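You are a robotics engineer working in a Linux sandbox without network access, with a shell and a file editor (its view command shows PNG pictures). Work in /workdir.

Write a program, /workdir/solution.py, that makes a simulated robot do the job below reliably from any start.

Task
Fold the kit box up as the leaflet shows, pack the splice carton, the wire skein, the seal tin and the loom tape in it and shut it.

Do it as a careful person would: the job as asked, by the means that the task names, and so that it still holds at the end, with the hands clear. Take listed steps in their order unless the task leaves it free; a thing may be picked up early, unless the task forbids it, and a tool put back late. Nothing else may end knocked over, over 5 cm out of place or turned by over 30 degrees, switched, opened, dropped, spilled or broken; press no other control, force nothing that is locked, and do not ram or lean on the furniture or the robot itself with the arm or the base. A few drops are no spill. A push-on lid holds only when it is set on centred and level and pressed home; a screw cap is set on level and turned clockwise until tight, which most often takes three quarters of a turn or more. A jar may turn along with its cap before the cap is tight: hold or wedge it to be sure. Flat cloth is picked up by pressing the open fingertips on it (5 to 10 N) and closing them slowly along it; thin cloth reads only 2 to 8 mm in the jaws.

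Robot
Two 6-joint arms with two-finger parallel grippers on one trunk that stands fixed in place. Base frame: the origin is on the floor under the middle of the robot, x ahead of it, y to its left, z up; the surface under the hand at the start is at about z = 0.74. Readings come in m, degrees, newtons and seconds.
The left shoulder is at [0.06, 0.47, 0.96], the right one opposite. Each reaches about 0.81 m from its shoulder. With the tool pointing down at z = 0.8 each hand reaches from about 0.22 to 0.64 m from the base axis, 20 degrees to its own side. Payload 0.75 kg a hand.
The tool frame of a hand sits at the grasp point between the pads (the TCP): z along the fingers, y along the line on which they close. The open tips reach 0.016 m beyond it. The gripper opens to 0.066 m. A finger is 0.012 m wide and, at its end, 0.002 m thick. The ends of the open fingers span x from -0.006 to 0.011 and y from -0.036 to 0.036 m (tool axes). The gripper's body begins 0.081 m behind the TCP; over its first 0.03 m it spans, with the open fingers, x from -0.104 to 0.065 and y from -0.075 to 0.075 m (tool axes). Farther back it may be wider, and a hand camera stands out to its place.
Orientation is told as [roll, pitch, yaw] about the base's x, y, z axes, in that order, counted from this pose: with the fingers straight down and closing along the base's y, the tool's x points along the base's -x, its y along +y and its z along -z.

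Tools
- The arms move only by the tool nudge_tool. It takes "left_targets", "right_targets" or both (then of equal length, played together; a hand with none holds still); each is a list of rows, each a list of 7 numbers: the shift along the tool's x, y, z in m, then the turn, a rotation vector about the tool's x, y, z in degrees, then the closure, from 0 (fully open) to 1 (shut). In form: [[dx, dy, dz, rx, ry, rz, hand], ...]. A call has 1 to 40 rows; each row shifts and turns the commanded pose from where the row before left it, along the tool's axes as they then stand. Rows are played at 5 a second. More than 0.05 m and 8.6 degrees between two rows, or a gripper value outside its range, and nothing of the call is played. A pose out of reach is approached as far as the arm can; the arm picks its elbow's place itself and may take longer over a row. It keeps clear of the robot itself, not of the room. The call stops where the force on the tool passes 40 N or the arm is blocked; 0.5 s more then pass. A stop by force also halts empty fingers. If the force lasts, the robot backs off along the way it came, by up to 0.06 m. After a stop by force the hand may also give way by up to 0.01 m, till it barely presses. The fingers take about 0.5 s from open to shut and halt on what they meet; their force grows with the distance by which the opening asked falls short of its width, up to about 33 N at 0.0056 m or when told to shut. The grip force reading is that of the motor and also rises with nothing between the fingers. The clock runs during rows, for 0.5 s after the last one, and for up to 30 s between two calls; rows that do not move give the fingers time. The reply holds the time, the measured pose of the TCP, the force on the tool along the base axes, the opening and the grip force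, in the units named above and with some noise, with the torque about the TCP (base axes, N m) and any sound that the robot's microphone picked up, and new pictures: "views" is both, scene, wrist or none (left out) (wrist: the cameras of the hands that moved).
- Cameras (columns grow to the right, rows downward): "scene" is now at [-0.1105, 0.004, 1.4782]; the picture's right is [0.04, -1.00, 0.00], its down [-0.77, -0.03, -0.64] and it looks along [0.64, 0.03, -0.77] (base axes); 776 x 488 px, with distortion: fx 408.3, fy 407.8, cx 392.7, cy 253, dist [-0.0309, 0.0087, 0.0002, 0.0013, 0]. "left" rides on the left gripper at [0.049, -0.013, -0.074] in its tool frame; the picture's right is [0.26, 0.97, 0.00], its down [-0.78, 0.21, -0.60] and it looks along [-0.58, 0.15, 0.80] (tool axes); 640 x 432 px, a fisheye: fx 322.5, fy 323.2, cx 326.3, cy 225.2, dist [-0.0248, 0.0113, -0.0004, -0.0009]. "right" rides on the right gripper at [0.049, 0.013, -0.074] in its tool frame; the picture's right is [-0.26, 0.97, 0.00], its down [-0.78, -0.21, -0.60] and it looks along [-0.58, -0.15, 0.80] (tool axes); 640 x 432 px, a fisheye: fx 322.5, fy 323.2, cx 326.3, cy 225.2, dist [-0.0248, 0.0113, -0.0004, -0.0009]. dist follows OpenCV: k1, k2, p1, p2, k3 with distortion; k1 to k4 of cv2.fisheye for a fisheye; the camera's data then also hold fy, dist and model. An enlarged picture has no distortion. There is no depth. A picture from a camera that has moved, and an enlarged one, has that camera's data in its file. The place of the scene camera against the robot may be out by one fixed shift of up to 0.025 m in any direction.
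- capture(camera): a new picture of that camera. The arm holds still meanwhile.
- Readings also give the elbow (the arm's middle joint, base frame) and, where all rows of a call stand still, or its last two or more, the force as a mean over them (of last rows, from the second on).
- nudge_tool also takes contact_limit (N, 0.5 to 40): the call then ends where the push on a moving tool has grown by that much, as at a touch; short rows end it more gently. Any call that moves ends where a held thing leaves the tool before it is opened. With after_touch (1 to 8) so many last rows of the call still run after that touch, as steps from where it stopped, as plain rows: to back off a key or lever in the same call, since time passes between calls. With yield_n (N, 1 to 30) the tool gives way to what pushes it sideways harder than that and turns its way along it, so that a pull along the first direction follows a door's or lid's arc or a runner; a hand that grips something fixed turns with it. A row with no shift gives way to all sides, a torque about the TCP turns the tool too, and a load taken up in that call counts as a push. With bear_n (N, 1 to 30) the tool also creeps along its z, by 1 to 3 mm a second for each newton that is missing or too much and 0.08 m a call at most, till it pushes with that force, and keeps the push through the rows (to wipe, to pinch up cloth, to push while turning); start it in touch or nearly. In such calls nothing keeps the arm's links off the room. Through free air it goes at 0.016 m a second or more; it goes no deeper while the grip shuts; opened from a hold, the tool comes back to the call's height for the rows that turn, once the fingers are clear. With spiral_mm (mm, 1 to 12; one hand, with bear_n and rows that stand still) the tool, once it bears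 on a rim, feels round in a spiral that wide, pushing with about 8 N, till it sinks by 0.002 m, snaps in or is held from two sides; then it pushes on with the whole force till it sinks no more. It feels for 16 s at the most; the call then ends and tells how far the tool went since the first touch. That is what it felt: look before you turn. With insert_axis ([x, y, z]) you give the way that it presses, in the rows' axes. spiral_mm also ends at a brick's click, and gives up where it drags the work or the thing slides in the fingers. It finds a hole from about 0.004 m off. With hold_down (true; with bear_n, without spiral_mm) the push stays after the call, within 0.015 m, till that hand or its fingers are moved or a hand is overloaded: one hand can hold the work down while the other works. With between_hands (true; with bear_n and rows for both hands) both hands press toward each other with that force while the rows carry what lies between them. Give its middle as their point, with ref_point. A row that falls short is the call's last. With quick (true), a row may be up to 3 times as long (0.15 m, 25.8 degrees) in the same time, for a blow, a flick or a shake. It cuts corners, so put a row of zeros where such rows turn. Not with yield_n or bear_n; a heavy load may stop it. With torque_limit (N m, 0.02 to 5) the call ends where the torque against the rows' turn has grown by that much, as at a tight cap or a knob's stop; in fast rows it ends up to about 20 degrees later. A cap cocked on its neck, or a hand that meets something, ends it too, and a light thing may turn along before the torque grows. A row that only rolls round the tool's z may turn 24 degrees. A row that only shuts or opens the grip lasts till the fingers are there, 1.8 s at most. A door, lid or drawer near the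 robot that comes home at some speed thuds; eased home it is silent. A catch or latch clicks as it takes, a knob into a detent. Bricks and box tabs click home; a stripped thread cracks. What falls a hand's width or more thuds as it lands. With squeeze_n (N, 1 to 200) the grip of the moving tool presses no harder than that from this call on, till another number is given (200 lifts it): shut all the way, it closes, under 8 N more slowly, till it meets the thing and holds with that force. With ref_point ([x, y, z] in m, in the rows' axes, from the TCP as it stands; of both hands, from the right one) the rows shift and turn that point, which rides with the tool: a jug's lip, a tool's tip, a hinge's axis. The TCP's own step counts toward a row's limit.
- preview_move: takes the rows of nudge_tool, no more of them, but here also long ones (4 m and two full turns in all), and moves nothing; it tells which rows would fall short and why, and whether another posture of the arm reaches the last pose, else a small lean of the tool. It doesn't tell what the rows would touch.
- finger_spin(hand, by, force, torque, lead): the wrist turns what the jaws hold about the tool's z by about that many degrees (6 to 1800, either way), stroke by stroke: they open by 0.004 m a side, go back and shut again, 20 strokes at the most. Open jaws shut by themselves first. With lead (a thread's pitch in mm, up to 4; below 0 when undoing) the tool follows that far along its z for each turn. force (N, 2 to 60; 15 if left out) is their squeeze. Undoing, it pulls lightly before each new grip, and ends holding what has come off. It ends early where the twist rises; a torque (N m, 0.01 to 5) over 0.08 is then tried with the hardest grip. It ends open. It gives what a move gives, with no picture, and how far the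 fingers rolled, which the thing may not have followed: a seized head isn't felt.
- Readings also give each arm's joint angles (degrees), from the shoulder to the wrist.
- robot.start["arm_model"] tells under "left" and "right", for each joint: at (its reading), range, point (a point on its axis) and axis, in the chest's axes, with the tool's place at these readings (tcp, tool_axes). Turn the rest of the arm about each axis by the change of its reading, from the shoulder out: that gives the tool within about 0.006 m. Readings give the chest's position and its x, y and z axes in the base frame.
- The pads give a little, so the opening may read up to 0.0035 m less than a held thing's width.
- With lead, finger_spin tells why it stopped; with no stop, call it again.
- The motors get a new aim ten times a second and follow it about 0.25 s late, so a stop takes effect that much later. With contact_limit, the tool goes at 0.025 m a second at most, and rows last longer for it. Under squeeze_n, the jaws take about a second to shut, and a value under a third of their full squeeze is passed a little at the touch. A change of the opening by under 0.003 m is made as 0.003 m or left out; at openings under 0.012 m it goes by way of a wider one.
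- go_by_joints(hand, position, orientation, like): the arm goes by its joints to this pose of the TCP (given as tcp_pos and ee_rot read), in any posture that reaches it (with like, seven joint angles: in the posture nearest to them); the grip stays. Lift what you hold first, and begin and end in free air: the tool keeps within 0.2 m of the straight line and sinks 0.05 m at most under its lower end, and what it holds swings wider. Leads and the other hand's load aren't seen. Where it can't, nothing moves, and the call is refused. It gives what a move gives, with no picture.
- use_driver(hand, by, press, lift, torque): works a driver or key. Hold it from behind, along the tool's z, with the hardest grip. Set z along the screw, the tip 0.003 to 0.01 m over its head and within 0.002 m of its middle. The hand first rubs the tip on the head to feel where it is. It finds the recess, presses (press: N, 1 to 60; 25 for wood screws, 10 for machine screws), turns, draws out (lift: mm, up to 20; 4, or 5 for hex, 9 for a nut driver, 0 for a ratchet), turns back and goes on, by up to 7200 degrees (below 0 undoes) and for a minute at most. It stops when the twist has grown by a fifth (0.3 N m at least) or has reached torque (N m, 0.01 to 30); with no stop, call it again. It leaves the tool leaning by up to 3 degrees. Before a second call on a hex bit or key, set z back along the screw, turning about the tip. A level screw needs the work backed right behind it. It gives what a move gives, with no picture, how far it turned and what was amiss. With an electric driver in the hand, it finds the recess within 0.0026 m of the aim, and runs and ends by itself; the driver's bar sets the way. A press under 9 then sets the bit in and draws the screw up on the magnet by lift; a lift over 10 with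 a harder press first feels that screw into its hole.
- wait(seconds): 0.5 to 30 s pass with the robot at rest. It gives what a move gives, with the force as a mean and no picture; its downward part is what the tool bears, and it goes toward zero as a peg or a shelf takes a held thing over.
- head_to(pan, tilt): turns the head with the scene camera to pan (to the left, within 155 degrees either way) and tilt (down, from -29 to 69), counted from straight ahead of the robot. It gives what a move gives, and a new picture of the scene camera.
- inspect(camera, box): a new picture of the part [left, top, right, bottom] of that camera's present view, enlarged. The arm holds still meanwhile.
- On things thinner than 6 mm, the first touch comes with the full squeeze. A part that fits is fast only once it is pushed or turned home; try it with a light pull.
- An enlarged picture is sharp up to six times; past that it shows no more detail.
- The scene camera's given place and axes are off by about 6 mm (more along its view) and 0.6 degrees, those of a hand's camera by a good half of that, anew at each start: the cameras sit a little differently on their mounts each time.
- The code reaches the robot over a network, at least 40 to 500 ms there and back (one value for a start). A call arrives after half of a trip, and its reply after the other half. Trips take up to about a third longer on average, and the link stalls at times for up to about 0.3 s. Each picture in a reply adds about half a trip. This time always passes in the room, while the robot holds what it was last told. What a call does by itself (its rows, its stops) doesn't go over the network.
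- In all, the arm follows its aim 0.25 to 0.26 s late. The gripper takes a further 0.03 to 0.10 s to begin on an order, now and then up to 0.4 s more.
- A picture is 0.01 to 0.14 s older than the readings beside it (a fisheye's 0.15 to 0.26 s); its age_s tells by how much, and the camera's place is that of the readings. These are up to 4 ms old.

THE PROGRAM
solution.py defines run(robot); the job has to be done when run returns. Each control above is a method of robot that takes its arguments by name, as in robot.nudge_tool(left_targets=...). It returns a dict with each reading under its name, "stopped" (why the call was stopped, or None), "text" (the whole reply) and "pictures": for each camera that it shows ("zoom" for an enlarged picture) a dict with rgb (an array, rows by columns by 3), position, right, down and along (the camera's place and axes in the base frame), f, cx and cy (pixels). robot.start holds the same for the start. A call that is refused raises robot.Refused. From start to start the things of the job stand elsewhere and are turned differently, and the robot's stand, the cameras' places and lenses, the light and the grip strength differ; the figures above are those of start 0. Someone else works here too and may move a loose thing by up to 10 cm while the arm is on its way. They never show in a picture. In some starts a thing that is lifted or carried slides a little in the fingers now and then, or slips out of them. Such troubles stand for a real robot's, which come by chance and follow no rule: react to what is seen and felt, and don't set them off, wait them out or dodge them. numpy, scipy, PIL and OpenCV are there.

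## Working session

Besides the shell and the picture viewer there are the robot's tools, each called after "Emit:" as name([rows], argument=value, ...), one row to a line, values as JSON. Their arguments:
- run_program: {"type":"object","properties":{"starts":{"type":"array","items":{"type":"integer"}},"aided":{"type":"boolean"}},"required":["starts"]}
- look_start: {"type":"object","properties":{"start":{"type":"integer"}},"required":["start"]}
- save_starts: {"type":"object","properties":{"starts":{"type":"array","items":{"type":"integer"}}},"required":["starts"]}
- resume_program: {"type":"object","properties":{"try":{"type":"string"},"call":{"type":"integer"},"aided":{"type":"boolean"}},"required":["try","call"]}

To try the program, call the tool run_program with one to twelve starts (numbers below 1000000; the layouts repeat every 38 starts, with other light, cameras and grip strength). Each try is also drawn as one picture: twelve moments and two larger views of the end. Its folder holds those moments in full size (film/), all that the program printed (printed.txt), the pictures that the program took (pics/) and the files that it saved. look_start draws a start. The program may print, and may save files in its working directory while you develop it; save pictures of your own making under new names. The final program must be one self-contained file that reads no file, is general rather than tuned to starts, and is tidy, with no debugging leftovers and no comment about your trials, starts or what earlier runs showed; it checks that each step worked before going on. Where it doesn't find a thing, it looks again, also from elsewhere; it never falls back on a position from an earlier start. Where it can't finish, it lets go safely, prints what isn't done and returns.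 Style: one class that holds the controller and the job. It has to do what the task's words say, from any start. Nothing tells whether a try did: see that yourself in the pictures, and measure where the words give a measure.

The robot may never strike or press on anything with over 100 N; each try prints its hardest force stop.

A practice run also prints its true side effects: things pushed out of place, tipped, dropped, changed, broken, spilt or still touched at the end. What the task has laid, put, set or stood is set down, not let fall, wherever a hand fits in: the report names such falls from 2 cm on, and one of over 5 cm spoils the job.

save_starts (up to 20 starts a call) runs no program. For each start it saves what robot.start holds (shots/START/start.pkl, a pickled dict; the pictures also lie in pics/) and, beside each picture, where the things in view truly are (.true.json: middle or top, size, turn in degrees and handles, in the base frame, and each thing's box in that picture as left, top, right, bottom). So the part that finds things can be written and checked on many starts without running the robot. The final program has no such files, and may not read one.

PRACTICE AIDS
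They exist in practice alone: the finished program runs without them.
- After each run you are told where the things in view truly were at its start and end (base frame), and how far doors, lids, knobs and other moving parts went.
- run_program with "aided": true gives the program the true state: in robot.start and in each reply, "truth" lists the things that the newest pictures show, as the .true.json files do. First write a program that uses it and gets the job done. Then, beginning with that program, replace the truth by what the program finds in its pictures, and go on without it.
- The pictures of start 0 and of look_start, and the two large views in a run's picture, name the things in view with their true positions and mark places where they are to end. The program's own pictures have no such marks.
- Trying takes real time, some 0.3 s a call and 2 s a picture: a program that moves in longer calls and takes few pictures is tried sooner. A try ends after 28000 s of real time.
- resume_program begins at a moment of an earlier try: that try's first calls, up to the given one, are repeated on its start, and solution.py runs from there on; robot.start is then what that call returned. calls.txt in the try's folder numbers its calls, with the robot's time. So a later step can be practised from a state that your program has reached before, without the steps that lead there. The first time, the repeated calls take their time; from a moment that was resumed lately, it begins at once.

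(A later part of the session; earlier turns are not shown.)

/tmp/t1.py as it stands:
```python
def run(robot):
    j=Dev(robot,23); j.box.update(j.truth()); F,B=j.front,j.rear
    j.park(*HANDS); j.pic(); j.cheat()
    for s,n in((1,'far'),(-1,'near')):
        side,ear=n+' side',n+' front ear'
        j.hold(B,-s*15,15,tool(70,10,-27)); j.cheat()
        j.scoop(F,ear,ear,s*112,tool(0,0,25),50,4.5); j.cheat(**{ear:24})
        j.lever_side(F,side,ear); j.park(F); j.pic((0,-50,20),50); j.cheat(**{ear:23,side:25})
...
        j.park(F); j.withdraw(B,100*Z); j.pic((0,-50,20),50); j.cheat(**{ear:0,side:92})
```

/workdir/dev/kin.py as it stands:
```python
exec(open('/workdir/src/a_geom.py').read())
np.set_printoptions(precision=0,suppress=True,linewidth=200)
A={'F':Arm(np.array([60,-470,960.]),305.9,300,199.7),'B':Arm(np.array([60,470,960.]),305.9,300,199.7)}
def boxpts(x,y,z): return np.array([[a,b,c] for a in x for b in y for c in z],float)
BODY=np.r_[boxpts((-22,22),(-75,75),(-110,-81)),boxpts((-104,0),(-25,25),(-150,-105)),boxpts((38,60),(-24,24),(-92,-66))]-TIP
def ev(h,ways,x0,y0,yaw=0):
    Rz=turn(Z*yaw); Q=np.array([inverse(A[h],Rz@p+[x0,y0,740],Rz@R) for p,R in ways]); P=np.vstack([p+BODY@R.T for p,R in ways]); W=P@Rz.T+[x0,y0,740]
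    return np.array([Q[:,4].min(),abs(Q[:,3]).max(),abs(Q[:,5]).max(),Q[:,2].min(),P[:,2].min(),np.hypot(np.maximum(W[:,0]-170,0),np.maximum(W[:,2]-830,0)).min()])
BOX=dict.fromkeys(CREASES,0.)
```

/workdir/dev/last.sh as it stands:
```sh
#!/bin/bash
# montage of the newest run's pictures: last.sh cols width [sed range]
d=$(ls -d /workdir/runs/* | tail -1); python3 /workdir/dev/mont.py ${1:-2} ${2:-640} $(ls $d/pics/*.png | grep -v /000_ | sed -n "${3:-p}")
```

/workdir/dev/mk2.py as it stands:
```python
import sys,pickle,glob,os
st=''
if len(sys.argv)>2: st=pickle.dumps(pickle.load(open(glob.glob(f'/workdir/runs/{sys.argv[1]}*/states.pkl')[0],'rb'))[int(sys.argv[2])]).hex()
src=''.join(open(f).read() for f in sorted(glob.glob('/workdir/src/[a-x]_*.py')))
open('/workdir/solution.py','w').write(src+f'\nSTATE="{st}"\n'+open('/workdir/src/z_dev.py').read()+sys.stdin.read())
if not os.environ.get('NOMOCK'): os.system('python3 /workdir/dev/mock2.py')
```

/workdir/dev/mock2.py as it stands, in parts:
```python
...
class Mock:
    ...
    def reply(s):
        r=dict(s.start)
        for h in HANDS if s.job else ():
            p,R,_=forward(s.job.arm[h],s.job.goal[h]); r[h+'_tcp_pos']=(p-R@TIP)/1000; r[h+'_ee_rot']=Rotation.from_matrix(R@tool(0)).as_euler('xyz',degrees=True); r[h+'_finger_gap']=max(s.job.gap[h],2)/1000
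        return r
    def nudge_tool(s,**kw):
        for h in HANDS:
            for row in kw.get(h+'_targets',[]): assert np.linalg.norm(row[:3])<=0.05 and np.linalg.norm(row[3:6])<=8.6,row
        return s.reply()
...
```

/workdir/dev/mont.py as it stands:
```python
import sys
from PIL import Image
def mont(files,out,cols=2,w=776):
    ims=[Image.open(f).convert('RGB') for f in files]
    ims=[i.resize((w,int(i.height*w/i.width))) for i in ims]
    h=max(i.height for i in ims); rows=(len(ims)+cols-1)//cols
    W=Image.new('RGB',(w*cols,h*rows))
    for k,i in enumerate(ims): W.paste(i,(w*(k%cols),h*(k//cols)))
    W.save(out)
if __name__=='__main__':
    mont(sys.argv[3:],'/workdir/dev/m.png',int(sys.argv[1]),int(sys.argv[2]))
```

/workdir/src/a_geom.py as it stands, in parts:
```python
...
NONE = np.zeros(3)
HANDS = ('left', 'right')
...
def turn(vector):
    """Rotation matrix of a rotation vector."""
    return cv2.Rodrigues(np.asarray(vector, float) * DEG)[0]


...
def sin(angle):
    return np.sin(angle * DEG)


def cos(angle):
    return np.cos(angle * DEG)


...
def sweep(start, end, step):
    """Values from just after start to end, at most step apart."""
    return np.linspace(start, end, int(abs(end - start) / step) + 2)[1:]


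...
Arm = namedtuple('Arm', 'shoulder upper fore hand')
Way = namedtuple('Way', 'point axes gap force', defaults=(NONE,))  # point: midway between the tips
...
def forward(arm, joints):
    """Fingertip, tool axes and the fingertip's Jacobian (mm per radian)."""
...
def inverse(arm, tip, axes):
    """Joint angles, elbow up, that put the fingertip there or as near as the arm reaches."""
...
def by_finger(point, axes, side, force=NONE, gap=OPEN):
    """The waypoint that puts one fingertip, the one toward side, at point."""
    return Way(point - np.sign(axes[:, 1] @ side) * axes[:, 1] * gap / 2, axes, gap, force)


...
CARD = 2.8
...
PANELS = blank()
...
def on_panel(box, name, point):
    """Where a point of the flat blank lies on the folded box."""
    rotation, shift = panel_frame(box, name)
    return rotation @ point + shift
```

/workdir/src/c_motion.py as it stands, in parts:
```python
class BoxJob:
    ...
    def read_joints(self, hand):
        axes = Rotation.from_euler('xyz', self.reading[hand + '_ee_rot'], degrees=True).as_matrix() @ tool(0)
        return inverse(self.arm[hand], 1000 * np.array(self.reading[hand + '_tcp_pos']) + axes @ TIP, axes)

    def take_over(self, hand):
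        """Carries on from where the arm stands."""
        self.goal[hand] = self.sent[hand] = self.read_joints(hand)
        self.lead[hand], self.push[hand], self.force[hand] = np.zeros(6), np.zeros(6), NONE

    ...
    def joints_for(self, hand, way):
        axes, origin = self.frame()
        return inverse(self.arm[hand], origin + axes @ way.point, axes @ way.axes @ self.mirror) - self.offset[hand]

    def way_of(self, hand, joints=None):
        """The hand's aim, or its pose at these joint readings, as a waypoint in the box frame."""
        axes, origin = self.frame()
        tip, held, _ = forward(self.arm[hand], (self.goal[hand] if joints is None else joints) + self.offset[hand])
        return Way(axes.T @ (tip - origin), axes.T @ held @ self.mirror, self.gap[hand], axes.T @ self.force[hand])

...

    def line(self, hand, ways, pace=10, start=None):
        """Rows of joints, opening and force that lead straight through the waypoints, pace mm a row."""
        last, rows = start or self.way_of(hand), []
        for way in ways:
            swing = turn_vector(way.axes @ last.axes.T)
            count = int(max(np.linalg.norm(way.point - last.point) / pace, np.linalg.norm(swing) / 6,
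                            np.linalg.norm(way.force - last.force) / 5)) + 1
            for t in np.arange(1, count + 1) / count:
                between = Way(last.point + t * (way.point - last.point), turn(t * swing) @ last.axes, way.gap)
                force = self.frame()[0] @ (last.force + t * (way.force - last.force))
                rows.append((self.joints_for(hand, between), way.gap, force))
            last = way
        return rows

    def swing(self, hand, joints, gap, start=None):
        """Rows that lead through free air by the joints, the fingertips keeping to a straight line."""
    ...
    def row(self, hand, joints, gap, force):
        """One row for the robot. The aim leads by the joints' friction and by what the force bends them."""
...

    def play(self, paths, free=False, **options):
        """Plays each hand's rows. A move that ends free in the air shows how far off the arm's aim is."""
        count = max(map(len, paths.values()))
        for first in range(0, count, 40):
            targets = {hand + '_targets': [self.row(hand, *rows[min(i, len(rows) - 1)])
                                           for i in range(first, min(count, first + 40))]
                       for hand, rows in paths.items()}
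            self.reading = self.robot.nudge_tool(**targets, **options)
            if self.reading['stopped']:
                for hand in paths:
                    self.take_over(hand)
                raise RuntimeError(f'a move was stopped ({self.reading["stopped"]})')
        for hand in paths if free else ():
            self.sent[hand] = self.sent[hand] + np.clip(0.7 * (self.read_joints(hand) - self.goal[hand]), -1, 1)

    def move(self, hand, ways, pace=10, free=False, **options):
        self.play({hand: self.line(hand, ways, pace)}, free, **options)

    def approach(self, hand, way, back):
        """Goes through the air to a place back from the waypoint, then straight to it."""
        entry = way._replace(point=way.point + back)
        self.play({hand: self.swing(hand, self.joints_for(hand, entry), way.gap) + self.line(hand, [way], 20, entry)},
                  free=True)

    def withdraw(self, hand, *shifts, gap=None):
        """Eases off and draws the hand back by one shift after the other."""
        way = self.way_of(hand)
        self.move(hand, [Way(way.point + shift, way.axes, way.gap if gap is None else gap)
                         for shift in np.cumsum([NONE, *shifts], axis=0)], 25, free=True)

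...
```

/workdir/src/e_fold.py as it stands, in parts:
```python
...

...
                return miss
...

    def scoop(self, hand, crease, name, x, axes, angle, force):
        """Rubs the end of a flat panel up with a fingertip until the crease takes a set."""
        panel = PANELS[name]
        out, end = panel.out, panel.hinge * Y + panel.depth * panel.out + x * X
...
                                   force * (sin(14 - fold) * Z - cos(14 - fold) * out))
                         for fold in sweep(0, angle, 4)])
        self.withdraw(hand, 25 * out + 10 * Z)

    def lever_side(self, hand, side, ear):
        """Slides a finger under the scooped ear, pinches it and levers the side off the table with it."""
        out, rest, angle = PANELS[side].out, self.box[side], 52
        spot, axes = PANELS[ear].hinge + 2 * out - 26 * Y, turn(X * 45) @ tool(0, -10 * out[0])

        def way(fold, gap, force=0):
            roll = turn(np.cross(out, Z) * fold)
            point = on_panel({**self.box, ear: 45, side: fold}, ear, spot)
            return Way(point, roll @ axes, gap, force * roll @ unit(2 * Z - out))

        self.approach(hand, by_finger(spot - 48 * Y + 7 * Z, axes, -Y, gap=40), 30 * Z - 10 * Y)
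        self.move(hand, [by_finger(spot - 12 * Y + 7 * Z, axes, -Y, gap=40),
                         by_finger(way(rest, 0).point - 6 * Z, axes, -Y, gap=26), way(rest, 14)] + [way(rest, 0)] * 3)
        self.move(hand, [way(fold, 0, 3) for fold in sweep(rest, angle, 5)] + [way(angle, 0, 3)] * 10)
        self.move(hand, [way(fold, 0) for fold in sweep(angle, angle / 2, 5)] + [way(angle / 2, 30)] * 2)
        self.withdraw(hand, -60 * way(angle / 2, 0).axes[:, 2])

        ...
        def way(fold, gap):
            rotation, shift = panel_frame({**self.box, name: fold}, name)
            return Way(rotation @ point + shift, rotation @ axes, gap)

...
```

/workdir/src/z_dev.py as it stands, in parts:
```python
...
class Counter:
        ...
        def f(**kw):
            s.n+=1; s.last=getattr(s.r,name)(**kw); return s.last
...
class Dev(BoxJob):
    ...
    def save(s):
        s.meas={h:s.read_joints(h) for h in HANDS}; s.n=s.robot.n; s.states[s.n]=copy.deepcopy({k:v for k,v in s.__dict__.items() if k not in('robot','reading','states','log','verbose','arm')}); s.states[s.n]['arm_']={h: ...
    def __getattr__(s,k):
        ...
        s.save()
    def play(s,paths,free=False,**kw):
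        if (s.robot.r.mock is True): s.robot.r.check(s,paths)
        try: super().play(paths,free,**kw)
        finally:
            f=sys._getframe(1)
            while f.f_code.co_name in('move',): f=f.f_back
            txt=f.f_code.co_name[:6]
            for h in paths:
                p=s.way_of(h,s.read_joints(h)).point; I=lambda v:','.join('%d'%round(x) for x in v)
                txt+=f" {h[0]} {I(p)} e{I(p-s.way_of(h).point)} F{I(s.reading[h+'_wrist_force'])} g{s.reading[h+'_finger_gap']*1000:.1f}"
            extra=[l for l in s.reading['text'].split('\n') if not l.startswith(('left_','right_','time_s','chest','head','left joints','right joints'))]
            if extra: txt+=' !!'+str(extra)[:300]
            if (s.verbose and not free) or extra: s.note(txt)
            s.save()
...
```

Emit:
run_program(starts=[23], aided=true)

```text
start 23: the program crashed; ended at 76 s after 33 calls; force stops 1, the hardest at 44 N; side effects: rk box is still touched; picture: runs/034_start23/film.png
truly, at the start (base frame, m): kit box middle [0.432, -0.057, 0.741], turned -1.0 degrees; splice carton middle [0.453, -0.357, 0.75], turned 33.0 degrees; kit box inside top [0.432, -0.056, 0.743], turned -1.0 degrees; wire skein middle [0.481, 0.477, 0.749], turned 26.0 degrees; seal tin middle [0.55, -0.429, 0.749], turned 114.0 degrees; loom tape middle [0.636, -0.446, 0.749], turned 163.0 degrees; kit box left back ear middle [0.319, 0.066, 0.741], turned to 0.0 degrees (shut 90.0, open 0.0); kit box back wall middle [0.435, 0.063, 0.741], turned to -0.0 degrees (shut 90.0, open 0.0); kit box left side middle [0.316, -0.054, 0.741], turned to 0.0 degrees (shut 90.0, open 0.0); kit box inner wall middle [0.427, -0.232, 0.741], turned to 0.0 degrees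 (shut 90.0, open 0.0); kit box left lid wing middle [0.332, 0.185, 0.741], turned to 0.0 degrees (shut 90.0, open 0.0); kit box wall top middle [0.428, -0.206, 0.741], turned to -0.0 degrees (shut 90.0, open 0.0); kit box lid middle [0.438, 0.179, 0.741], turned to 0.0 degrees (shut 90.0, open 0.0); kit box left front ear middle [0.313, -0.177, 0.741], turned to -0.0 degrees (shut 90.0, open 0.0); kit box front wall middle [0.429, -0.178, 0.741], turned to -0.0 degrees (shut 90.0, open 0.0); kit box right back ear middle [0.55, 0.06, 0.741], turned to 0.0 degrees (shut 90.0, open 0.0)
truly, at the end (base frame, m): kit box middle [0.43, -0.055, 0.741], turned -2.0 degrees; splice carton middle [0.453, -0.357, 0.75], turned 33.0 degrees; kit box inside top [0.43, -0.054, 0.743], turned -2.0 degrees; wire skein middle [0.481, 0.477, 0.749], turned 26.0 degrees; seal tin middle [0.55, -0.429, 0.749], turned 114.0 degrees; loom tape middle [0.636, -0.446, 0.749], turned 163.0 degrees; kit box left front ear middle [0.311, -0.175, 0.742], turned to 0.0 degrees (shut 90.0, open 0.0); kit box right side middle [0.524, -0.058, 0.766], turned to 83.9 degrees (shut 90.0, open 0.0); kit box wall top middle [0.426, -0.204, 0.742], turned to -0.1 degrees (shut 90.0, open 0.0); kit box front wall middle [0.426, -0.176, 0.742], turned to 0.1 degrees (shut 90.0, open 0.0); kit box inner wall middle [0.425, -0.23, 0.742], turned to -0.1 degrees (shut 90.0, open 0.0); kit box back wall middle [0.433, 0.065, 0.741], turned to -0.0 degrees (shut 90.0, open 0.0); kit box left side middle [0.314, -0.052, 0.742], turned to 0.0 degrees (shut 90.0, open 0.0); kit box right front ear middle [0.522, -0.18, 0.765], turned to -2.9 degrees (shut 90.0, open 0.0); kit box right back ear middle [0.53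, 0.062, 0.765], turned to -6.2 degrees (shut 90.0, open 0.0); kit box left back ear middle [0.317, 0.068, 0.742], turned to 0.1 degrees (shut 90.0, open 0.0)
truly, parts that move: kit box left back ear turns from 90 (shut) to 0 (open) degrees: 0 at the start, 0 to 0.1 on the way, 0.1 at the end; kit box back wall turns from 90 (shut) to 0 (open) degrees: -0 at the start, -0 to -0 on the way, -0 at the end; kit box left side turns from 90 (shut) to 0 (open) degrees: 0 at the start, 0 to 0 on the way, 0 at the end; kit box inner wall turns from 90 (shut) to 0 (open) degrees: 0 at the start, -0.1 to 0 on the way, -0.1 at the end; kit box left lid wing turns from 90 (shut) to 0 (open) degrees: 0 at the start, 0 to 0 on the way, 0 at the end; kit box wall top turns from 90 (shut) to 0 (open) degrees: -0 at the start, -0.1 to -0 on the way, -0.1 at the end; kit box lid turns from 90 (shut) to 0 (open) degrees: 0 at the start, 0 to 0 on the way, 0 at the end; kit box left front ear turns from 90 (shut) to 0 (open) degrees: -0 at the start, -0 to -0 on the way, 0 at the end
2 pic | X=432 Y=-57 YA=-1
4 hold l -20,-14,1 e0,1,-1 F4,-6,19 g0.0 | 
6 scoop r 112,-135,17 e0,0,3 F-6,-5,14 g65.9 | 
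7 scoop r 108,-119,17 e-4,2,0 F-3,-6,5 g66.1 | 
8 scoop r 110,-102,56 e-2,-5,-6 F-3,-7,4 g66.1 | ffE=41 Y=-55
11 lever_ r 116,-107,23 e-3,4,4 F1,2,-2 g2.0 | ffE=44
12 lever_ r 90,-111,30 e-4,0,-4 F7,2,-7 g2.0 | ffE=45 fS=51
13 lever_ r 106,-112,31 e-1,-1,1 F-2,-1,1 g29.9 | ffE=27 fS=25 X=430
16 pic | ffE=23
18 push_o r 100,-75,22 e3,-2,-6 F8,2,-4 g56.3 | fS=43
19 push_o r 95,-98,31 e5,-4,-2 F7,1,-4 g56.2 | ffE=19 fS=78
20 push_o r 80,-102,31 e3,-3,-1 F9,2,1 g56.3 | ffE=-3 fS=112
21 push_o r 68,-102,25 e4,-4,0 F7,2,2 g56.2 | ffE=-7 fS=135
22 push_o r 60,-100,22 e13,-5,8 F3,-1,14 g56.0 | fS=138 fbE=-7
24 push_o r 95,-99,37 e5,-1,3 F-2,-2,1 g56.0 | ffE=-3 fS=91
28 pic | fS=84
30 hold l 21,-13,1 e1,2,-2 F3,-2,22 g0.0 | 
32 scoop r -115,-138,16 e-3,-3,2 F-12,-14,27 g66.1 | 
33 scoop r -113,-136,16 e0,0,0 F0,1,2 g65.5 !!['stops so far: 1, the hardest at 44 N', 'stopped in row 4 (right hand): the force on the tool passed its limit at 44 N (the readings are from after the stop); the commanded pose is now the measured one'] | 
Traceback (most recent call last):
  File "solution.py", line 469, in run
    j.scoop(F,ear,ear,s*112,tool(0,0,25),50,4.5); j.cheat(**{ear:24})
    ~~~~~~~^^^^^^^^^^^^^^^^^^^^^^^^^^^^^^^^^^^^^
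  File "solution.py", line 317, in scoop
    self.move(hand, [by_finger(end - 2 * out + level, axes, out, -force * out - 1.5 * Z)], 3)
    ~~~~~~~~~^^^^^^^^^^^^^^^^^^^^^^^^^^^^^^^^^^^^^^^^^^^^^^^^^^^^^^^^^^^^^^^^^^^^^^^^^^^^^^^^
  File "solution.py", line 278, in move
    self.play({hand: self.line(hand, ways, pace)}, free, **options)
    ~~~~~~~~~^^^^^^^^^^^^^^^^^^^^^^^^^^^^^^^^^^^^^^^^^^^^^^^^^^^^^^
  File "solution.py", line 445, in play
    try: super().play(paths,free,**kw)
         ~~~~~~~~~~~~^^^^^^^^^^^^^^^^^
  File "solution.py", line 273, in play
    raise RuntimeError(f'a move was stopped ({self.reading["stopped"]})')
RuntimeError: a move was stopped (stopped in row 4 (right hand): the force on the tool passed its limit at 44 N (the readings are from after the stop); the commanded pose is now the measured one)
```

```bash
cd /workdir; dev/last.sh 2 560 '2,$p'
```

```text
(no output)
```

View /workdir/dev/m.png

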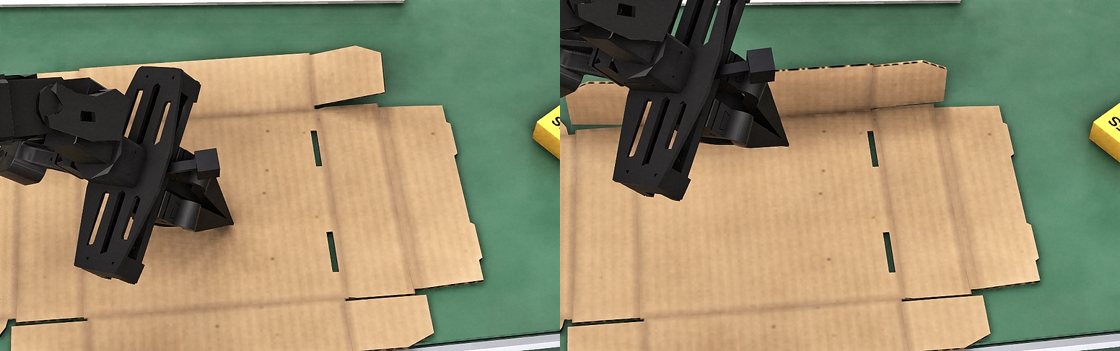

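```bash
cd /workdir; python3 - <<'E'
p='src/e_fold.py'; s=open(p).read()
a=s.index('    def scoop'); b=s.index('    def lever_side')
s=s[:a]+'''    def touch_down(self, hand, way):
        """Feels for the table from 4 mm over the waypoint. Returns how far from it the fingers came to rest."""
        before = None
        for height in np.arange(4, -9, -1.5):
            self.move(hand, [way._replace(point=way.point + height * Z)], 4)
            miss = self.where(hand) - way.point
            if miss[2] - height > 2.5 or (before is not None and before - miss[2] < 0.75):
                return miss
            before = miss[2]
        raise RuntimeError('the fingers did not meet the table')

    def scoop(self, hand, crease, name, x, axes, angle, force):
        """Rubs the end of a flat panel up with a fingertip until the crease takes a set."""
        panel = PANELS[name]
        out, end = panel.out, panel.hinge * Y + panel.depth * panel.out + x * X
        run_up = out + 0.5 * X  # round the shoulder, since a finger pushed away from it digs into the table
        self.approach(hand, by_finger(end + 9 * run_up + 14 * Z, axes, out), 70 * Z)
        miss = self.touch_down(hand, by_finger(end + 9 * run_up, axes, out))
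        self.move(hand, [by_finger(end - 3 * run_up + miss, axes, out),
                         by_finger(end - 3 * run_up + miss, axes, out, -force * out - Z)], 3)
        miss = self.where(hand) - by_finger(end + CARD / 2 * Z, axes, out).point
        self.move(hand, [by_finger(on_panel({**self.box, crease: fold}, name, end) + miss, axes, out,
                                   force * (sin(14 - fold) * Z - cos(14 - fold) * out))
                         for fold in sweep(0, angle, 4)])
        self.withdraw(hand, 25 * out + 10 * Z)

'''+s[b:]
open(p,'w').write(s)
p='src/c_motion.py'; s=open(p).read()
s=s.replace('''    def line(self''','''    def where(self, hand):
        return self.way_of(hand, self.read_joints(hand)).point

    def line(self''')
open(p,'w').write(s)
p='src/z_dev.py'; s=open(p).read()
s=s.replace("s.n=s.robot.n; s.states","s.meas={h:s.read_joints(h) for h in HANDS}; s.n=s.robot.n; s.states")
open(p,'w').write(s)
E
sed -i 's/j.hold(B,-s\*20,-15,tool(60,10,-35))/j.hold(B,-s*15,15,tool(70,10,-27))/' /tmp/t1.py; python3 dev/mk2.py < /tmp/t1.py
```

```text
0 g66.0 | 
11 touch_ r 116,-132,10 e0,0,0 F0,-1,0 g66.0 | 
12 touch_ r 116,-132,9 e0,0,0 F0,-1,0 g66.0 | 
13 touch_ r 116,-132,7 e0,0,0 F0,-1,0 g66.0 | 
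14 touch_ r 116,-132,6 e0,0,0 F0,-1,0 g66.0 | 

Traceback (most recent call last):
  File "/workdir/dev/mock2.py", line 47, in <module>
    with contextlib.redirect_stdout(out): run(Mock(23,None))
                                          ~~~^^^^^^^^^^^^^^^
  File "/workdir/solution.py", line 484, in run
    j.scoop(F,ear,ear,s*112,tool(0,0,25),50,4.5); j.cheat(**{ear:24})
    ~~~~~~~^^^^^^^^^^^^^^^^^^^^^^^^^^^^^^^^^^^^^
  File "/workdir/solution.py", line 330, in scoop
    miss = self.touch_down(hand, by_finger(end + 9 * run_up, axes, out))
  File "/workdir/solution.py", line 322, in touch_down
    raise RuntimeError('the fingers did not meet the table')
RuntimeError: the fingers did not meet the table
```

Emit:
run_program(starts=[23], aided=true)

```text
start 23: the program crashed; ended at 106 s after 47 calls; force stops 1, the hardest at 48 N; side effects: rk box is still touched; rk box left side is still touched; picture: runs/035_start23/film.png
truly, at the start (base frame, m): kit box middle [0.432, -0.057, 0.741], turned -1.0 degrees; splice carton middle [0.453, -0.357, 0.75], turned 33.0 degrees; kit box inside top [0.432, -0.056, 0.743], turned -1.0 degrees; wire skein middle [0.481, 0.477, 0.749], turned 26.0 degrees; seal tin middle [0.55, -0.429, 0.749], turned 114.0 degrees; loom tape middle [0.636, -0.446, 0.749], turned 163.0 degrees; kit box left back ear middle [0.319, 0.066, 0.741], turned to 0.0 degrees (shut 90.0, open 0.0); kit box back wall middle [0.435, 0.063, 0.741], turned to -0.0 degrees (shut 90.0, open 0.0); kit box left side middle [0.316, -0.054, 0.741], turned to 0.0 degrees (shut 90.0, open 0.0); kit box inner wall middle [0.427, -0.232, 0.741], turned to 0.0 degrees (shut 90.0, open 0.0); kit box left lid wing middle [0.332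, 0.185, 0.741], turned to 0.0 degrees (shut 90.0, open 0.0); kit box wall top middle [0.428, -0.206, 0.741], turned to -0.0 degrees (shut 90.0, open 0.0); kit box lid middle [0.438, 0.179, 0.741], turned to 0.0 degrees (shut 90.0, open 0.0); kit box left front ear middle [0.313, -0.177, 0.741], turned to -0.0 degrees (shut 90.0, open 0.0); kit box front wall middle [0.429, -0.178, 0.741], turned to -0.0 degrees (shut 90.0, open 0.0); kit box right back ear middle [0.55, 0.06, 0.741], turned to 0.0 degrees (shut 90.0, open 0.0)
truly, at the end (base frame, m): kit box middle [0.428, -0.053, 0.741], turned -5.0 degrees; splice carton middle [0.453, -0.357, 0.75], turned 33.0 degrees; kit box inside top [0.428, -0.051, 0.743], turned -5.0 degrees; wire skein middle [0.481, 0.477, 0.749], turned 26.0 degrees; seal tin middle [0.55, -0.429, 0.749], turned 114.0 degrees; loom tape middle [0.636, -0.446, 0.749], turned 163.0 degrees; kit box left front ear middle [0.302, -0.165, 0.742], turned to 0.0 degrees (shut 90.0, open 0.0); kit box left side middle [0.313, -0.043, 0.741], turned to 0.0 degrees (shut 90.0, open 0.0); kit box back wall middle [0.438, 0.067, 0.741], turned to 0.0 degrees (shut 90.0, open 0.0); kit box right side middle [0.543, -0.063, 0.742], turned to 1.2 degrees (shut 90.0, open 0.0); kit box front wall middle [0.418, -0.173, 0.742], turned to 0.0 degrees (shut 90.0, open 0.0); kit box right back ear middle [0.553, 0.057, 0.742], turned to 0.0 degrees (shut 90.0, open 0.0); kit box wall top middle [0.415, -0.201, 0.742], turned to 0.0 degrees (shut 90.0, open 0.0); kit box left back ear middle [0.323, 0.076, 0.742], turned to 0.1 degrees (shut 90.0, open 0.0); kit box inner wall middle [0.413, -0.227, 0.742], turned to -0.0 degrees (shut 90.0, open 0.0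); kit box right front ear middle [0.533, -0.185, 0.742], turned to 0.0 degrees (shut 90.0, open 0.0)
truly, parts that move: kit box left back ear turns from 90 (shut) to 0 (open) degrees: 0 at the start, 0 to 0.1 on the way, 0.1 at the end; kit box back wall turns from 90 (shut) to 0 (open) degrees: -0 at the start, -0 to -0 on the way, 0 at the end; kit box left side turns from 90 (shut) to 0 (open) degrees: 0 at the start, 0 to 0 on the way, 0 at the end; kit box inner wall turns from 90 (shut) to 0 (open) degrees: 0 at the start, 0 to 0 on the way, -0 at the end; kit box left lid wing turns from 90 (shut) to 0 (open) degrees: 0 at the start, 0 to 0 on the way, 0 at the end; kit box wall top turns from 90 (shut) to 0 (open) degrees: -0 at the start, -0 to -0 on the way, 0 at the end; kit box lid turns from 90 (shut) to 0 (open) degrees: 0 at the start, 0 to 0 on the way, 0 at the end; kit box left front ear turns from 90 (shut) to 0 (open) degrees: -0 at the start, -0 to 1.1 on the way, 0 at the end
6.1 | Y=-56
12 lever_ r 119,-113,21 e0,-2,1 F2,1,-1 g0.0 | 
13 lever_ r 83,-104,31 e-10,7,-3 F2,1,-2 g0.0 | 
14 lever_ r 107,-112,30 e0,0,1 F-2,-1,2 g30.1 | 
17 pic | 
19 push_o r 113,-76,7 e8,-4,-9 F12,2,-2 g57.2 | 
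20 push_o r 77,-76,13 e-12,4,-18 F4,2,-2 g56.0 | X=426 YA=-4
21 push_o r 72,-90,12 e-14,8,-21 F4,3,-2 g56.0 | 
22 push_o r 58,-95,9 e-10,4,-19 F5,3,0 g55.8 | 
23 push_o r 56,-102,8 e10,-8,-7 F7,0,12 g55.3 | 
25 push_o r 90,-101,22 e0,-2,-12 F-4,-2,0 g56.0 | 
29 pic | Y=-58
31 hold l 15,18,1 e0,3,-2 F6,-7,18 g0.0 | 
33 touch_ r -107,-131,18 e0,0,0 F0,1,1 g66.1 | 
34 touch_ r -107,-132,16 e1,0,0 F-2,-2,7 g66.1 | 
35 touch_ r -106,-132,16 e1,0,1 F-7,-9,14 g66.1 | 
36 scoop r -108,-121,17 e4,-1,1 F-1,-9,0 g66.1 | Y=-55
37 scoop r -110,-95,61 e-2,5,-2 F0,0,-2 g66.1 | 
40 lever_ r -120,-112,19 e-1,-1,-1 F0,0,1 g0.0 | 
41 lever_ r -82,-115,37 e11,-4,3 F-3,-1,1 g0.0 | 
42 lever_ r -106,-113,28 e2,-1,-2 F2,1,-2 g30.1 | 
45 pic | 
47 push_o r -120,-72,2 e0,0,0 F0,1,1 g56.0 !!['stops so far: 1, the hardest at 48 N', 'stopped in row 2 (right hand): the force on the tool passed its limit at 48 N (the readings are from after the stop); the commanded pose is now the measured one'] | X=428 Y=-53
Traceback (most recent call last):
  File "solution.py", line 486, in run
    j.push_over(F,side,-72*Y,[(55,-s*90,-s*6,18+7*s),(88,-s*18,0,8),(140,-s*18,0,8),(160,-s*40,0,5)],158)
    ~~~~~~~~~~~^^^^^^^^^^^^^^^^^^^^^^^^^^^^^^^^^^^^^^^^^^^^^^^^^^^^^^^^^^^^^^^^^^^^^^^^^^^^^^^^^^^^^^^^^^
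  File "solution.py", line 391, in push_over
    self.move(hand, [way(fold, resistance(fold)) for fold in part])
    ~~~~~~~~~^^^^^^^^^^^^^^^^^^^^^^^^^^^^^^^^^^^^^^^^^^^^^^^^^^^^^^
  File "solution.py", line 281, in move
    self.play({hand: self.line(hand, ways, pace)}, free, **options)
    ~~~~~~~~~^^^^^^^^^^^^^^^^^^^^^^^^^^^^^^^^^^^^^^^^^^^^^^^^^^^^^^
  File "solution.py", line 460, in play
    try: super().play(paths,free,**kw)
         ~~~~~~~~~~~~^^^^^^^^^^^^^^^^^
  File "solution.py", line 276, in play
    raise RuntimeError(f'a move was stopped ({self.reading["stopped"]})')
RuntimeError: a move was stopped (stopped in row 2 (right hand): the force on the tool passed its limit at 48 N (the readings are from after the stop); the commanded pose is now the measured one)
```

```bash
cd /workdir; head -9 runs/035_start23/printed.txt; python3 - <<'E'
import pickle,numpy as np
np.set_printoptions(precision=2,suppress=True,linewidth=200)
S=pickle.load(open('runs/035_start23/states.pkl','rb'))
for n in [5,6,7,8,9,10,11,12,14,15,16,18,26,27,32,33,34,35,36,38,39,40,42,43,44]:
    s=S[n]; h='right'; print(n,s['meas'][h]-s['goal'][h],s['lead'][h])
E
```

```text
2 pic | X=432 Y=-57 YA=-1
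4 hold l -13,17,1 e2,2,-2 F4,-7,18 g0.0 | 
6 touch_ r 116,-130,18 e-1,1,0 F0,0,2 g66.1 | 
7 touch_ r 116,-130,18 e-1,1,1 F-3,-1,4 g65.9 | 
8 scoop r 110,-117,18 e0,1,0 F-3,-7,0 g66.1 | 
9 scoop r 94,-82,52 e-16,14,-11 F0,0,-2 g66.1 | Y=-56
12 lever_ r 119,-113,21 e0,-2,1 F2,1,-1 g0.0 | 
13 lever_ r 83,-104,31 e-10,7,-3 F2,1,-2 g0.0 | 
14 lever_ r 107,-112,30 e0,0,1 F-2,-1,2 g30.1 | 
5 [ 0.11  0.2  -0.44 -0.59  0.29  0.81] [ 0.1   0.6   0.37  0.15 -0.19 -0.12]
6 [ 0.11  0.17 -0.27 -0.01  0.28 -0.07] [ 0.1   0.6   0.23  0.15 -0.19 -0.12]
7 [ 0.1   0.08 -0.41 -0.09  0.59  0.09] [ 0.1   0.6   0.15  0.15 -0.19 -0.12]
8 [ 0.16  0.05 -0.16 -0.16  0.01 -0.37] [ 0.1  -0.24 -0.37  0.15 -0.19  0.12]
9 [ 1.98  0.68  0.78  0.08 -0.38 -0.18] [ 0.1  -0.11 -0.37 -0.15  0.19  0.12]
10 [-0.27  0.48  0.11  0.11  0.15 -0.31] [-0.1  -0.6   0.37  0.15  0.19 -0.12]
11 [ 0.11 -0.15 -0.12  0.17  0.03  0.06] [ 0.1   0.6  -0.37  0.15 -0.19 -0.12]
12 [-0.15 -0.31  0.32 -0.11 -0.1  -0.1 ] [-0.1  -0.6   0.37  0.15  0.19 -0.12]
14 [-0.05 -0.17  0.27  0.26 -0.01 -0.41] [-0.1   0.6  -0.37 -0.15  0.19  0.12]
15 [ 0.12  0.15  0.4   0.41 -0.08 -0.42] [-0.1  -0.6   0.37 -0.15  0.19  0.12]
16 [-0.48 -0.48 -0.12  0.14  0.4  -0.72] [ 0.1  -0.6   0.37 -0.15  0.19  0.12]
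18 [-0.23 -0.94 -1.39 -0.44  1.79  1.33] [ 0.1   0.6  -0.37  0.15 -0.19 -0.12]
26 [ 0.    1.11  0.99 -0.49 -1.26 -0.32] [-0.1  -0.6  -0.37 -0.15  0.19  0.12]
27 [-0.68 -0.62  1.13  0.77 -0.7  -0.99] [-0.1  -0.6   0.37 -0.15  0.19 -0.12]
32 [ 0.2   0.25 -0.34 -1.15 -0.27  0.68] [ 0.1   0.6   0.37  0.15 -0.19 -0.12]
33 [ 0.2   0.03 -0.21 -1.2  -0.19  1.28] [ 0.1   0.6   0.23  0.15 -0.19 -0.12]
34 [ 0.06  0.07 -0.18 -0.99 -0.08  0.98] [ 0.1   0.6   0.15  0.15 -0.19 -0.12]
35 [-0.27 -0.16 -0.09 -0.18  0.24  0.89] [ 0.1   0.6   0.06  0.15 -0.19 -0.12]
36 [-0.43 -0.13 -0.07 -0.04 -0.38  0.18] [ 0.1  -0.06 -0.37  0.15 -0.09  0.12]
38 [-0.13  0.81 -0.36  0.25 -0.35 -0.35] [-0.1  -0.6   0.37  0.15  0.19 -0.12]
39 [ 0.37 -0.53 -0.09  0.26 -0.54  0.36] [ 0.1   0.6  -0.37  0.15  0.19 -0.12]
40 [ 0.01  0.2   0.31  0.57  0.61 -0.96] [-0.1   0.6   0.37 -0.15  0.19 -0.12]
42 [-0.3   0.3  -0.07  0.13 -0.05 -0.41] [ 0.1  -0.6   0.37  0.15 -0.19 -0.12]
43 [-0.13  0.2   0.49  0.99  0.09 -1.31] [-0.1  -0.6   0.37 -0.15  0.19  0.12]
44 [-0.43  0.01  0.29  0.53 -0.2  -0.37] [ 0.1   0.6  -0.37 -0.15  0.19  0.12]
```

```bash
cd /workdir; python3 - <<'E'
exec(open('/workdir/dev/kin.py').read())
import pickle
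np.set_printoptions(precision=2,suppress=True,linewidth=200)
S=pickle.load(open('runs/035_start23/states.pkl','rb')); h='right'; arm=Arm(*S[1]['arm_'][h])
def T(q):
    p,R,_=forward(arm,q); M=np.eye(4); M[:3,:3]=R; M[:3,3]=p; return M
D=np.eye(4); rec=[]
for n in sorted(S)[:-1]:
    s=S[n]
    if n>1 and (s['goal'][h]==S[n-1]['goal'][h]).all(): continue
    pre=s['goal'][h]+s['push'][h]+s['lead'][h]
    if abs(pre-s['sent'][h]).max()>1e-9: rec.append((n,D@T(pre),s['meas'][h],s['lead'][h]))
    D=D@T(pre)@np.linalg.inv(T(s['sent'][h]))
p0=np.array([361,-350,1000.])
def res(v):
    R=turn(v[3:]); return np.array([m+l-inverse(arm,p0+R@(M[:3,3]-p0)+v[:3],R@M[:3,:3]) for n,M,m,l in rec])
v=least_squares(lambda v:res(v).ravel(),np.zeros(6),loss='soft_l1',f_scale=.2).x; print(v,res(v*0).std(0),res(v).std(0))
for r,e in zip(rec,res(v)): print(r[0],e,np.sign(r[3]).astype(int),r[2].round())
print(pickle.load(open('shots/23/start.pkl','rb'))['right_ee_rot'])
E
```

```text
[ 1.1   0.14  0.75  0.06 -0.09 -0.15] [0.19 0.64 0.31 0.43 0.63 0.54] [0.2  0.64 0.23 0.37 0.54 0.53]
1 [ 0.05  0.22  0.34  0.16 -0.26 -0.14] [-1  1 -1  1 -1 -1] [  8. -78.  90.   0.  75.  -0.]
5 [ 0.25  0.36 -0.13 -0.34  0.1   0.58] [ 1  1  1  1 -1 -1] [ 22. -30.  60.  26.  56.   8.]
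10 [-0.04  0.81  0.05 -0.05  0.19  0.03] [-1 -1  1  1  1 -1] [ 23. -35.  61.  24.  59.  11.]
11 [ 0.12  0.43  0.04 -0.03  0.01  0.2 ] [ 1  1 -1  1 -1 -1] [ 12. -21.  54.  48.  71. -15.]
15 [ 0.24  0.64  0.4   0.22 -0.08 -0.09] [-1 -1  1 -1  1  1] [ 15. -41.  84.  62.  47. -46.]
16 [-0.23  0.15 -0.04  0.08  0.56 -0.53] [ 1 -1  1 -1  1  1] [  8. -78.  90.   0.  75.  -1.]
18 [-0.1  -1.24  0.09 -0.09  1.42  0.92] [ 1  1 -1  1 -1 -1] [ 26. -16.  37.  24.  67. 107.]
26 [-0.07  0.78  0.12 -0.31  0.22 -0.05] [-1 -1 -1 -1  1  1] [ 32. -33.  49.   3.  72.  49.]
27 [-0.49 -0.11  0.44  0.25  0.21 -0.65] [-1 -1  1 -1  1 -1] [  7. -79.  91.   1.  74.  -1.]
32 [ 0.15 -0.05  0.36 -0.84  0.05  0.4 ] [ 1  1  1  1 -1 -1] [ 39. -57. 115.  50.  25.  -5.]
38 [-0.02  0.68  0.02 -0.14 -0.11 -0.22] [-1 -1  1  1  1 -1] [ 40. -64. 114.  37.  31.  10.]
39 [ 0.19 -0.06 -0.   -0.09 -0.61  0.15] [ 1  1 -1  1  1 -1] [ 34. -54. 134. 132.  41. -89.]
43 [ 0.04  0.34  0.45  0.45 -0.16 -0.8 ] [-1 -1  1 -1  1  1] [ 23. -58. 119.  73.  48. -22.]
44 [-0.28  0.01  0.72  0.33 -0.44 -0.31] [ 1  1 -1 -1  1  1] [  8. -78.  90.   1.  75.  -0.]
46 [-0.04 -1.48  0.32 -0.87  1.26  1.12] [ 1  1 -1  1 -1 -1] [ 56. -48. 101.  -4.  27. -28.]
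[-0.3, 0.7, 0.1]
```

```bash
cd /workdir; python3 - <<'E'
p='src/c_motion.py'; s=open(p).read()
a=s.index('    def play(')
s=s[:a]+'''    def play(self, paths, settle=0, **options):
        """Plays each hand's rows, and then as many still ones as settle says."""
        count = max(map(len, paths.values())) + settle
        for first in range(0, count, 40):
            targets = {hand + '_targets': [self.row(hand, *rows[min(i, len(rows) - 1)])
                                           for i in range(first, min(count, first + 40))]
                       for hand, rows in paths.items()}
            self.reading = self.robot.nudge_tool(**targets, **options)
            if self.reading['stopped'] or 'now the measured' in self.reading['text']:
                for hand in paths:
                    self.take_over(hand)
                raise RuntimeError(f'a move was cut short ({self.reading["stopped"]})')

    def move(self, hand, ways, pace=10, settle=0, **options):
        self.play({hand: self.line(hand, ways, pace)}, settle, **options)

    def approach(self, hand, way, back):
        """Goes through the air to a place back from the waypoint, then straight to it."""
        entry = way._replace(point=way.point + back)
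        self.play({hand: self.swing(hand, self.joints_for(hand, entry), way.gap) + self.line(hand, [way], 20, entry)})

    def withdraw(self, hand, *shifts, gap=None):
        """Eases off and draws the hand back by one shift after the other."""
        way = self.way_of(hand)
        self.move(hand, [Way(way.point + shift, way.axes, way.gap if gap is None else gap)
                         for shift in np.cumsum([NONE, *shifts], axis=0)], 25)

    def park(self, *hands):
        """Takes the hands out of the camera's view of the table."""
        self.play({hand: self.swing(hand, np.array([-8 if hand == 'left' else 8, -78, 90, 0, 75, 0.0]), self.gap[hand])
                   for hand in hands})

    def wait(self, seconds):
        self.reading = self.robot.wait(seconds=seconds)
'''
open(p,'w').write(s)
p='src/z_dev.py'; s=open(p).read()
s=s.replace("def play(s,paths,free=False,**kw)","def play(s,paths,settle=0,**kw)").replace("super().play(paths,free,**kw)","super().play(paths,settle,**kw)").replace("(s.verbose and not free)","(s.verbose and f.f_code.co_name not in('approach','withdraw','park'))")
open(p,'w').write(s)
p='dev/mock2.py'; s=open(p).read()
s=s.replace("r[h+'_tcp_pos']=","p=p+Z*max(0,740-p[2]+abs(R[2,1])*s.job.gap[h]/2); r[h+'_tcp_pos']=")
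open(p,'w').write(s)
p='src/e_fold.py'; s=open(p).read()
s=s.replace('''        self.move(hand, [by_finger(end - 3 * run_up + miss, axes, out),
                         by_finger(end - 3 * run_up + miss, axes, out, -force * out - Z)], 3)
''','''        self.move(hand, [by_finger(end + miss + step * run_up, axes, out, -2 * out - 2 * Z) for step in (8, -5)], 3)
''').replace("height * Z)], 4)","height * Z)], 4, 2 * (before is None))")
open(p,'w').write(s)
E
sed -i 's/tool(0,0,25),50,4.5)/tool(0,0,9),50,3)/' /tmp/t1.py; python3 dev/mk2.py < /tmp/t1.py
```

```text
mock okWARN 42 ['lever_side', 'move'] {'table': 9}  [array([ 23., -37.,  95.,  60.,  68.,   4.])]
WARN 52 ['push_over', 'move'] {'hh': 15}  [array([ 43., -43.,  85.,   2.,  47.,   4.])]
```

Emit:
run_program(starts=[23], aided=true)

```text
start 23: the program crashed; ended at 108 s after 47 calls; force stops 1, the hardest at 44 N; side effects: rk box is still touched; rk box left side is still touched; picture: runs/036_start23/film.png
truly, at the start (base frame, m): kit box middle [0.432, -0.057, 0.741], turned -1.0 degrees; splice carton middle [0.453, -0.357, 0.75], turned 33.0 degrees; kit box inside top [0.432, -0.056, 0.743], turned -1.0 degrees; wire skein middle [0.481, 0.477, 0.749], turned 26.0 degrees; seal tin middle [0.55, -0.429, 0.749], turned 114.0 degrees; loom tape middle [0.636, -0.446, 0.749], turned 163.0 degrees; kit box left back ear middle [0.319, 0.066, 0.741], turned to 0.0 degrees (shut 90.0, open 0.0); kit box back wall middle [0.435, 0.063, 0.741], turned to -0.0 degrees (shut 90.0, open 0.0); kit box left side middle [0.316, -0.054, 0.741], turned to 0.0 degrees (shut 90.0, open 0.0); kit box inner wall middle [0.427, -0.232, 0.741], turned to 0.0 degrees (shut 90.0, open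 0.0); kit box left lid wing middle [0.332, 0.185, 0.741], turned to 0.0 degrees (shut 90.0, open 0.0); kit box wall top middle [0.428, -0.206, 0.741], turned to -0.0 degrees (shut 90.0, open 0.0); kit box lid middle [0.438, 0.179, 0.741], turned to 0.0 degrees (shut 90.0, open 0.0); kit box left front ear middle [0.313, -0.177, 0.741], turned to -0.0 degrees (shut 90.0, open 0.0); kit box front wall middle [0.429, -0.178, 0.741], turned to -0.0 degrees (shut 90.0, open 0.0); kit box right back ear middle [0.55, 0.06, 0.741], turned to 0.0 degrees (shut 90.0, open 0.0)
truly, at the end (base frame, m): kit box middle [0.43, -0.055, 0.741], turned -3.0 degrees; splice carton middle [0.453, -0.357, 0.75], turned 33.0 degrees; kit box inside top [0.43, -0.054, 0.743], turned -3.0 degrees; wire skein middle [0.481, 0.477, 0.749], turned 26.0 degrees; seal tin middle [0.55, -0.429, 0.749], turned 114.0 degrees; loom tape middle [0.636, -0.446, 0.749], turned 163.0 degrees; kit box left front ear middle [0.308, -0.171, 0.742], turned to 0.3 degrees (shut 90.0, open 0.0); kit box left side middle [0.314, -0.049, 0.741], turned to 0.0 degrees (shut 90.0, open 0.0); kit box back wall middle [0.437, 0.065, 0.741], turned to -0.0 degrees (shut 90.0, open 0.0); kit box right side middle [0.545, -0.062, 0.742], turned to 0.8 degrees (shut 90.0, open 0.0); kit box front wall middle [0.423, -0.176, 0.742], turned to 0.0 degrees (shut 90.0, open 0.0); kit box right back ear middle [0.552, 0.058, 0.742], turned to 0.0 degrees (shut 90.0, open 0.0); kit box wall top middle [0.422, -0.203, 0.742], turned to 0.0 degrees (shut 90.0, open 0.0); kit box left back ear middle [0.321, 0.071, 0.742], turned to 0.0 degrees (shut 90.0, open 0.0); kit box inner wall middle [0.42, -0.23, 0.742], turned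 to -0.0 degrees (shut 90.0, open 0.0); kit box right front ear middle [0.538, -0.184, 0.742], turned to 0.2 degrees (shut 90.0, open 0.0)
truly, parts that move: kit box left back ear turns from 90 (shut) to 0 (open) degrees: 0 at the start, 0 to 0 on the way, 0 at the end; kit box back wall turns from 90 (shut) to 0 (open) degrees: -0 at the start, -0 to -0 on the way, -0 at the end; kit box left side turns from 90 (shut) to 0 (open) degrees: 0 at the start, 0 to 0 on the way, 0 at the end; kit box inner wall turns from 90 (shut) to 0 (open) degrees: 0 at the start, 0 to 0 on the way, -0 at the end; kit box left lid wing turns from 90 (shut) to 0 (open) degrees: 0 at the start, 0 to 0 on the way, 0 at the end; kit box wall top turns from 90 (shut) to 0 (open) degrees: -0 at the start, -0 to -0 on the way, 0 at the end; kit box lid turns from 90 (shut) to 0 (open) degrees: 0 at the start, 0 to 0 on the way, 0 at the end; kit box left front ear turns from 90 (shut) to 0 (open) degrees: -0 at the start, -0 to 0.3 on the way, 0.3 at the end
 r 118,-113,19 e0,-1,-1 F1,0,-1 g0.0 | 
13 lever_ r 83,-104,27 e-10,7,-7 F2,1,-2 g0.0 | 
14 lever_ r 106,-112,26 e-1,0,-3 F-3,-1,2 g30.1 | 
17 pic | 
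19 push_o r 111,-76,10 e6,-4,-6 F10,3,-3 g57.1 | fS=3 X=430
20 push_o r 79,-75,21 e-10,5,-10 F4,3,-1 g56.0 | fS=1 X=428 YA=-3
21 push_o r 73,-89,22 e-14,9,-12 F4,3,-2 g56.0 | 
22 push_o r 55,-94,12 e-13,4,-15 F5,3,-2 g56.0 | 
23 push_o r 48,-100,7 e2,-6,-7 F3,-1,4 g55.8 | 
25 push_o r 91,-100,31 e1,-1,-3 F-4,-2,0 g56.0 | 
29 pic | 
31 hold l 15,15,1 e0,0,-2 F4,-5,20 g0.0 | 
33 touch_ r -110,-132,8 e-2,-3,-1 F-1,0,1 g66.1 | 
34 touch_ r -110,-132,7 e-2,-3,-1 F-1,-2,6 g66.1 | 
35 touch_ r -110,-132,7 e-2,-3,0 F-2,-2,9 g66.1 | 
36 scoop r -109,-130,6 e7,-12,0 F-2,-12,12 g66.1 | 
37 scoop r -111,-107,49 e-2,1,-2 F0,1,-1 g66.1 | 
40 lever_ r -118,-113,19 e0,-1,-1 F0,1,1 g0.0 | 
41 lever_ r -83,-115,36 e11,-3,2 F-3,0,2 g0.0 | 
42 lever_ r -106,-113,28 e2,-2,-2 F2,0,-3 g30.1 | 
45 pic | 
47 push_o r -121,-71,2 e0,0,0 F0,2,1 g56.0 !!['stops so far: 1, the hardest at 44 N', 'stopped in row 3 (right hand): the force on the tool passed its limit at 44 N (the readings are from after the stop); the commanded pose is now the measured one'] | Y=-55
Traceback (most recent call last):
  File "solution.py", line 482, in run
    j.push_over(F,side,-72*Y,[(55,-s*90,-s*6,18+7*s),(88,-s*18,0,8),(140,-s*18,0,8),(160,-s*40,0,5)],158)
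    ~~~~~~~~~~~^^^^^^^^^^^^^^^^^^^^^^^^^^^^^^^^^^^^^^^^^^^^^^^^^^^^^^^^^^^^^^^^^^^^^^^^^^^^^^^^^^^^^^^^^^
  File "solution.py", line 387, in push_over
    self.move(hand, [way(fold, resistance(fold)) for fold in part])
    ~~~~~~~~~^^^^^^^^^^^^^^^^^^^^^^^^^^^^^^^^^^^^^^^^^^^^^^^^^^^^^^
  File "solution.py", line 279, in move
    self.play({hand: self.line(hand, ways, pace)}, settle, **options)
    ~~~~~~~~~^^^^^^^^^^^^^^^^^^^^^^^^^^^^^^^^^^^^^^^^^^^^^^^^^^^^^^^^
  File "solution.py", line 456, in play
    try: super().play(paths,settle,**kw)
         ~~~~~~~~~~~~^^^^^^^^^^^^^^^^^^^
  File "solution.py", line 276, in play
    raise RuntimeError(f'a move was cut short ({self.reading["stopped"]})')
RuntimeError: a move was cut short (stopped in row 3 (right hand): the force on the tool passed its limit at 44 N (the readings are from after the stop); the commanded pose is now the measured one)
```

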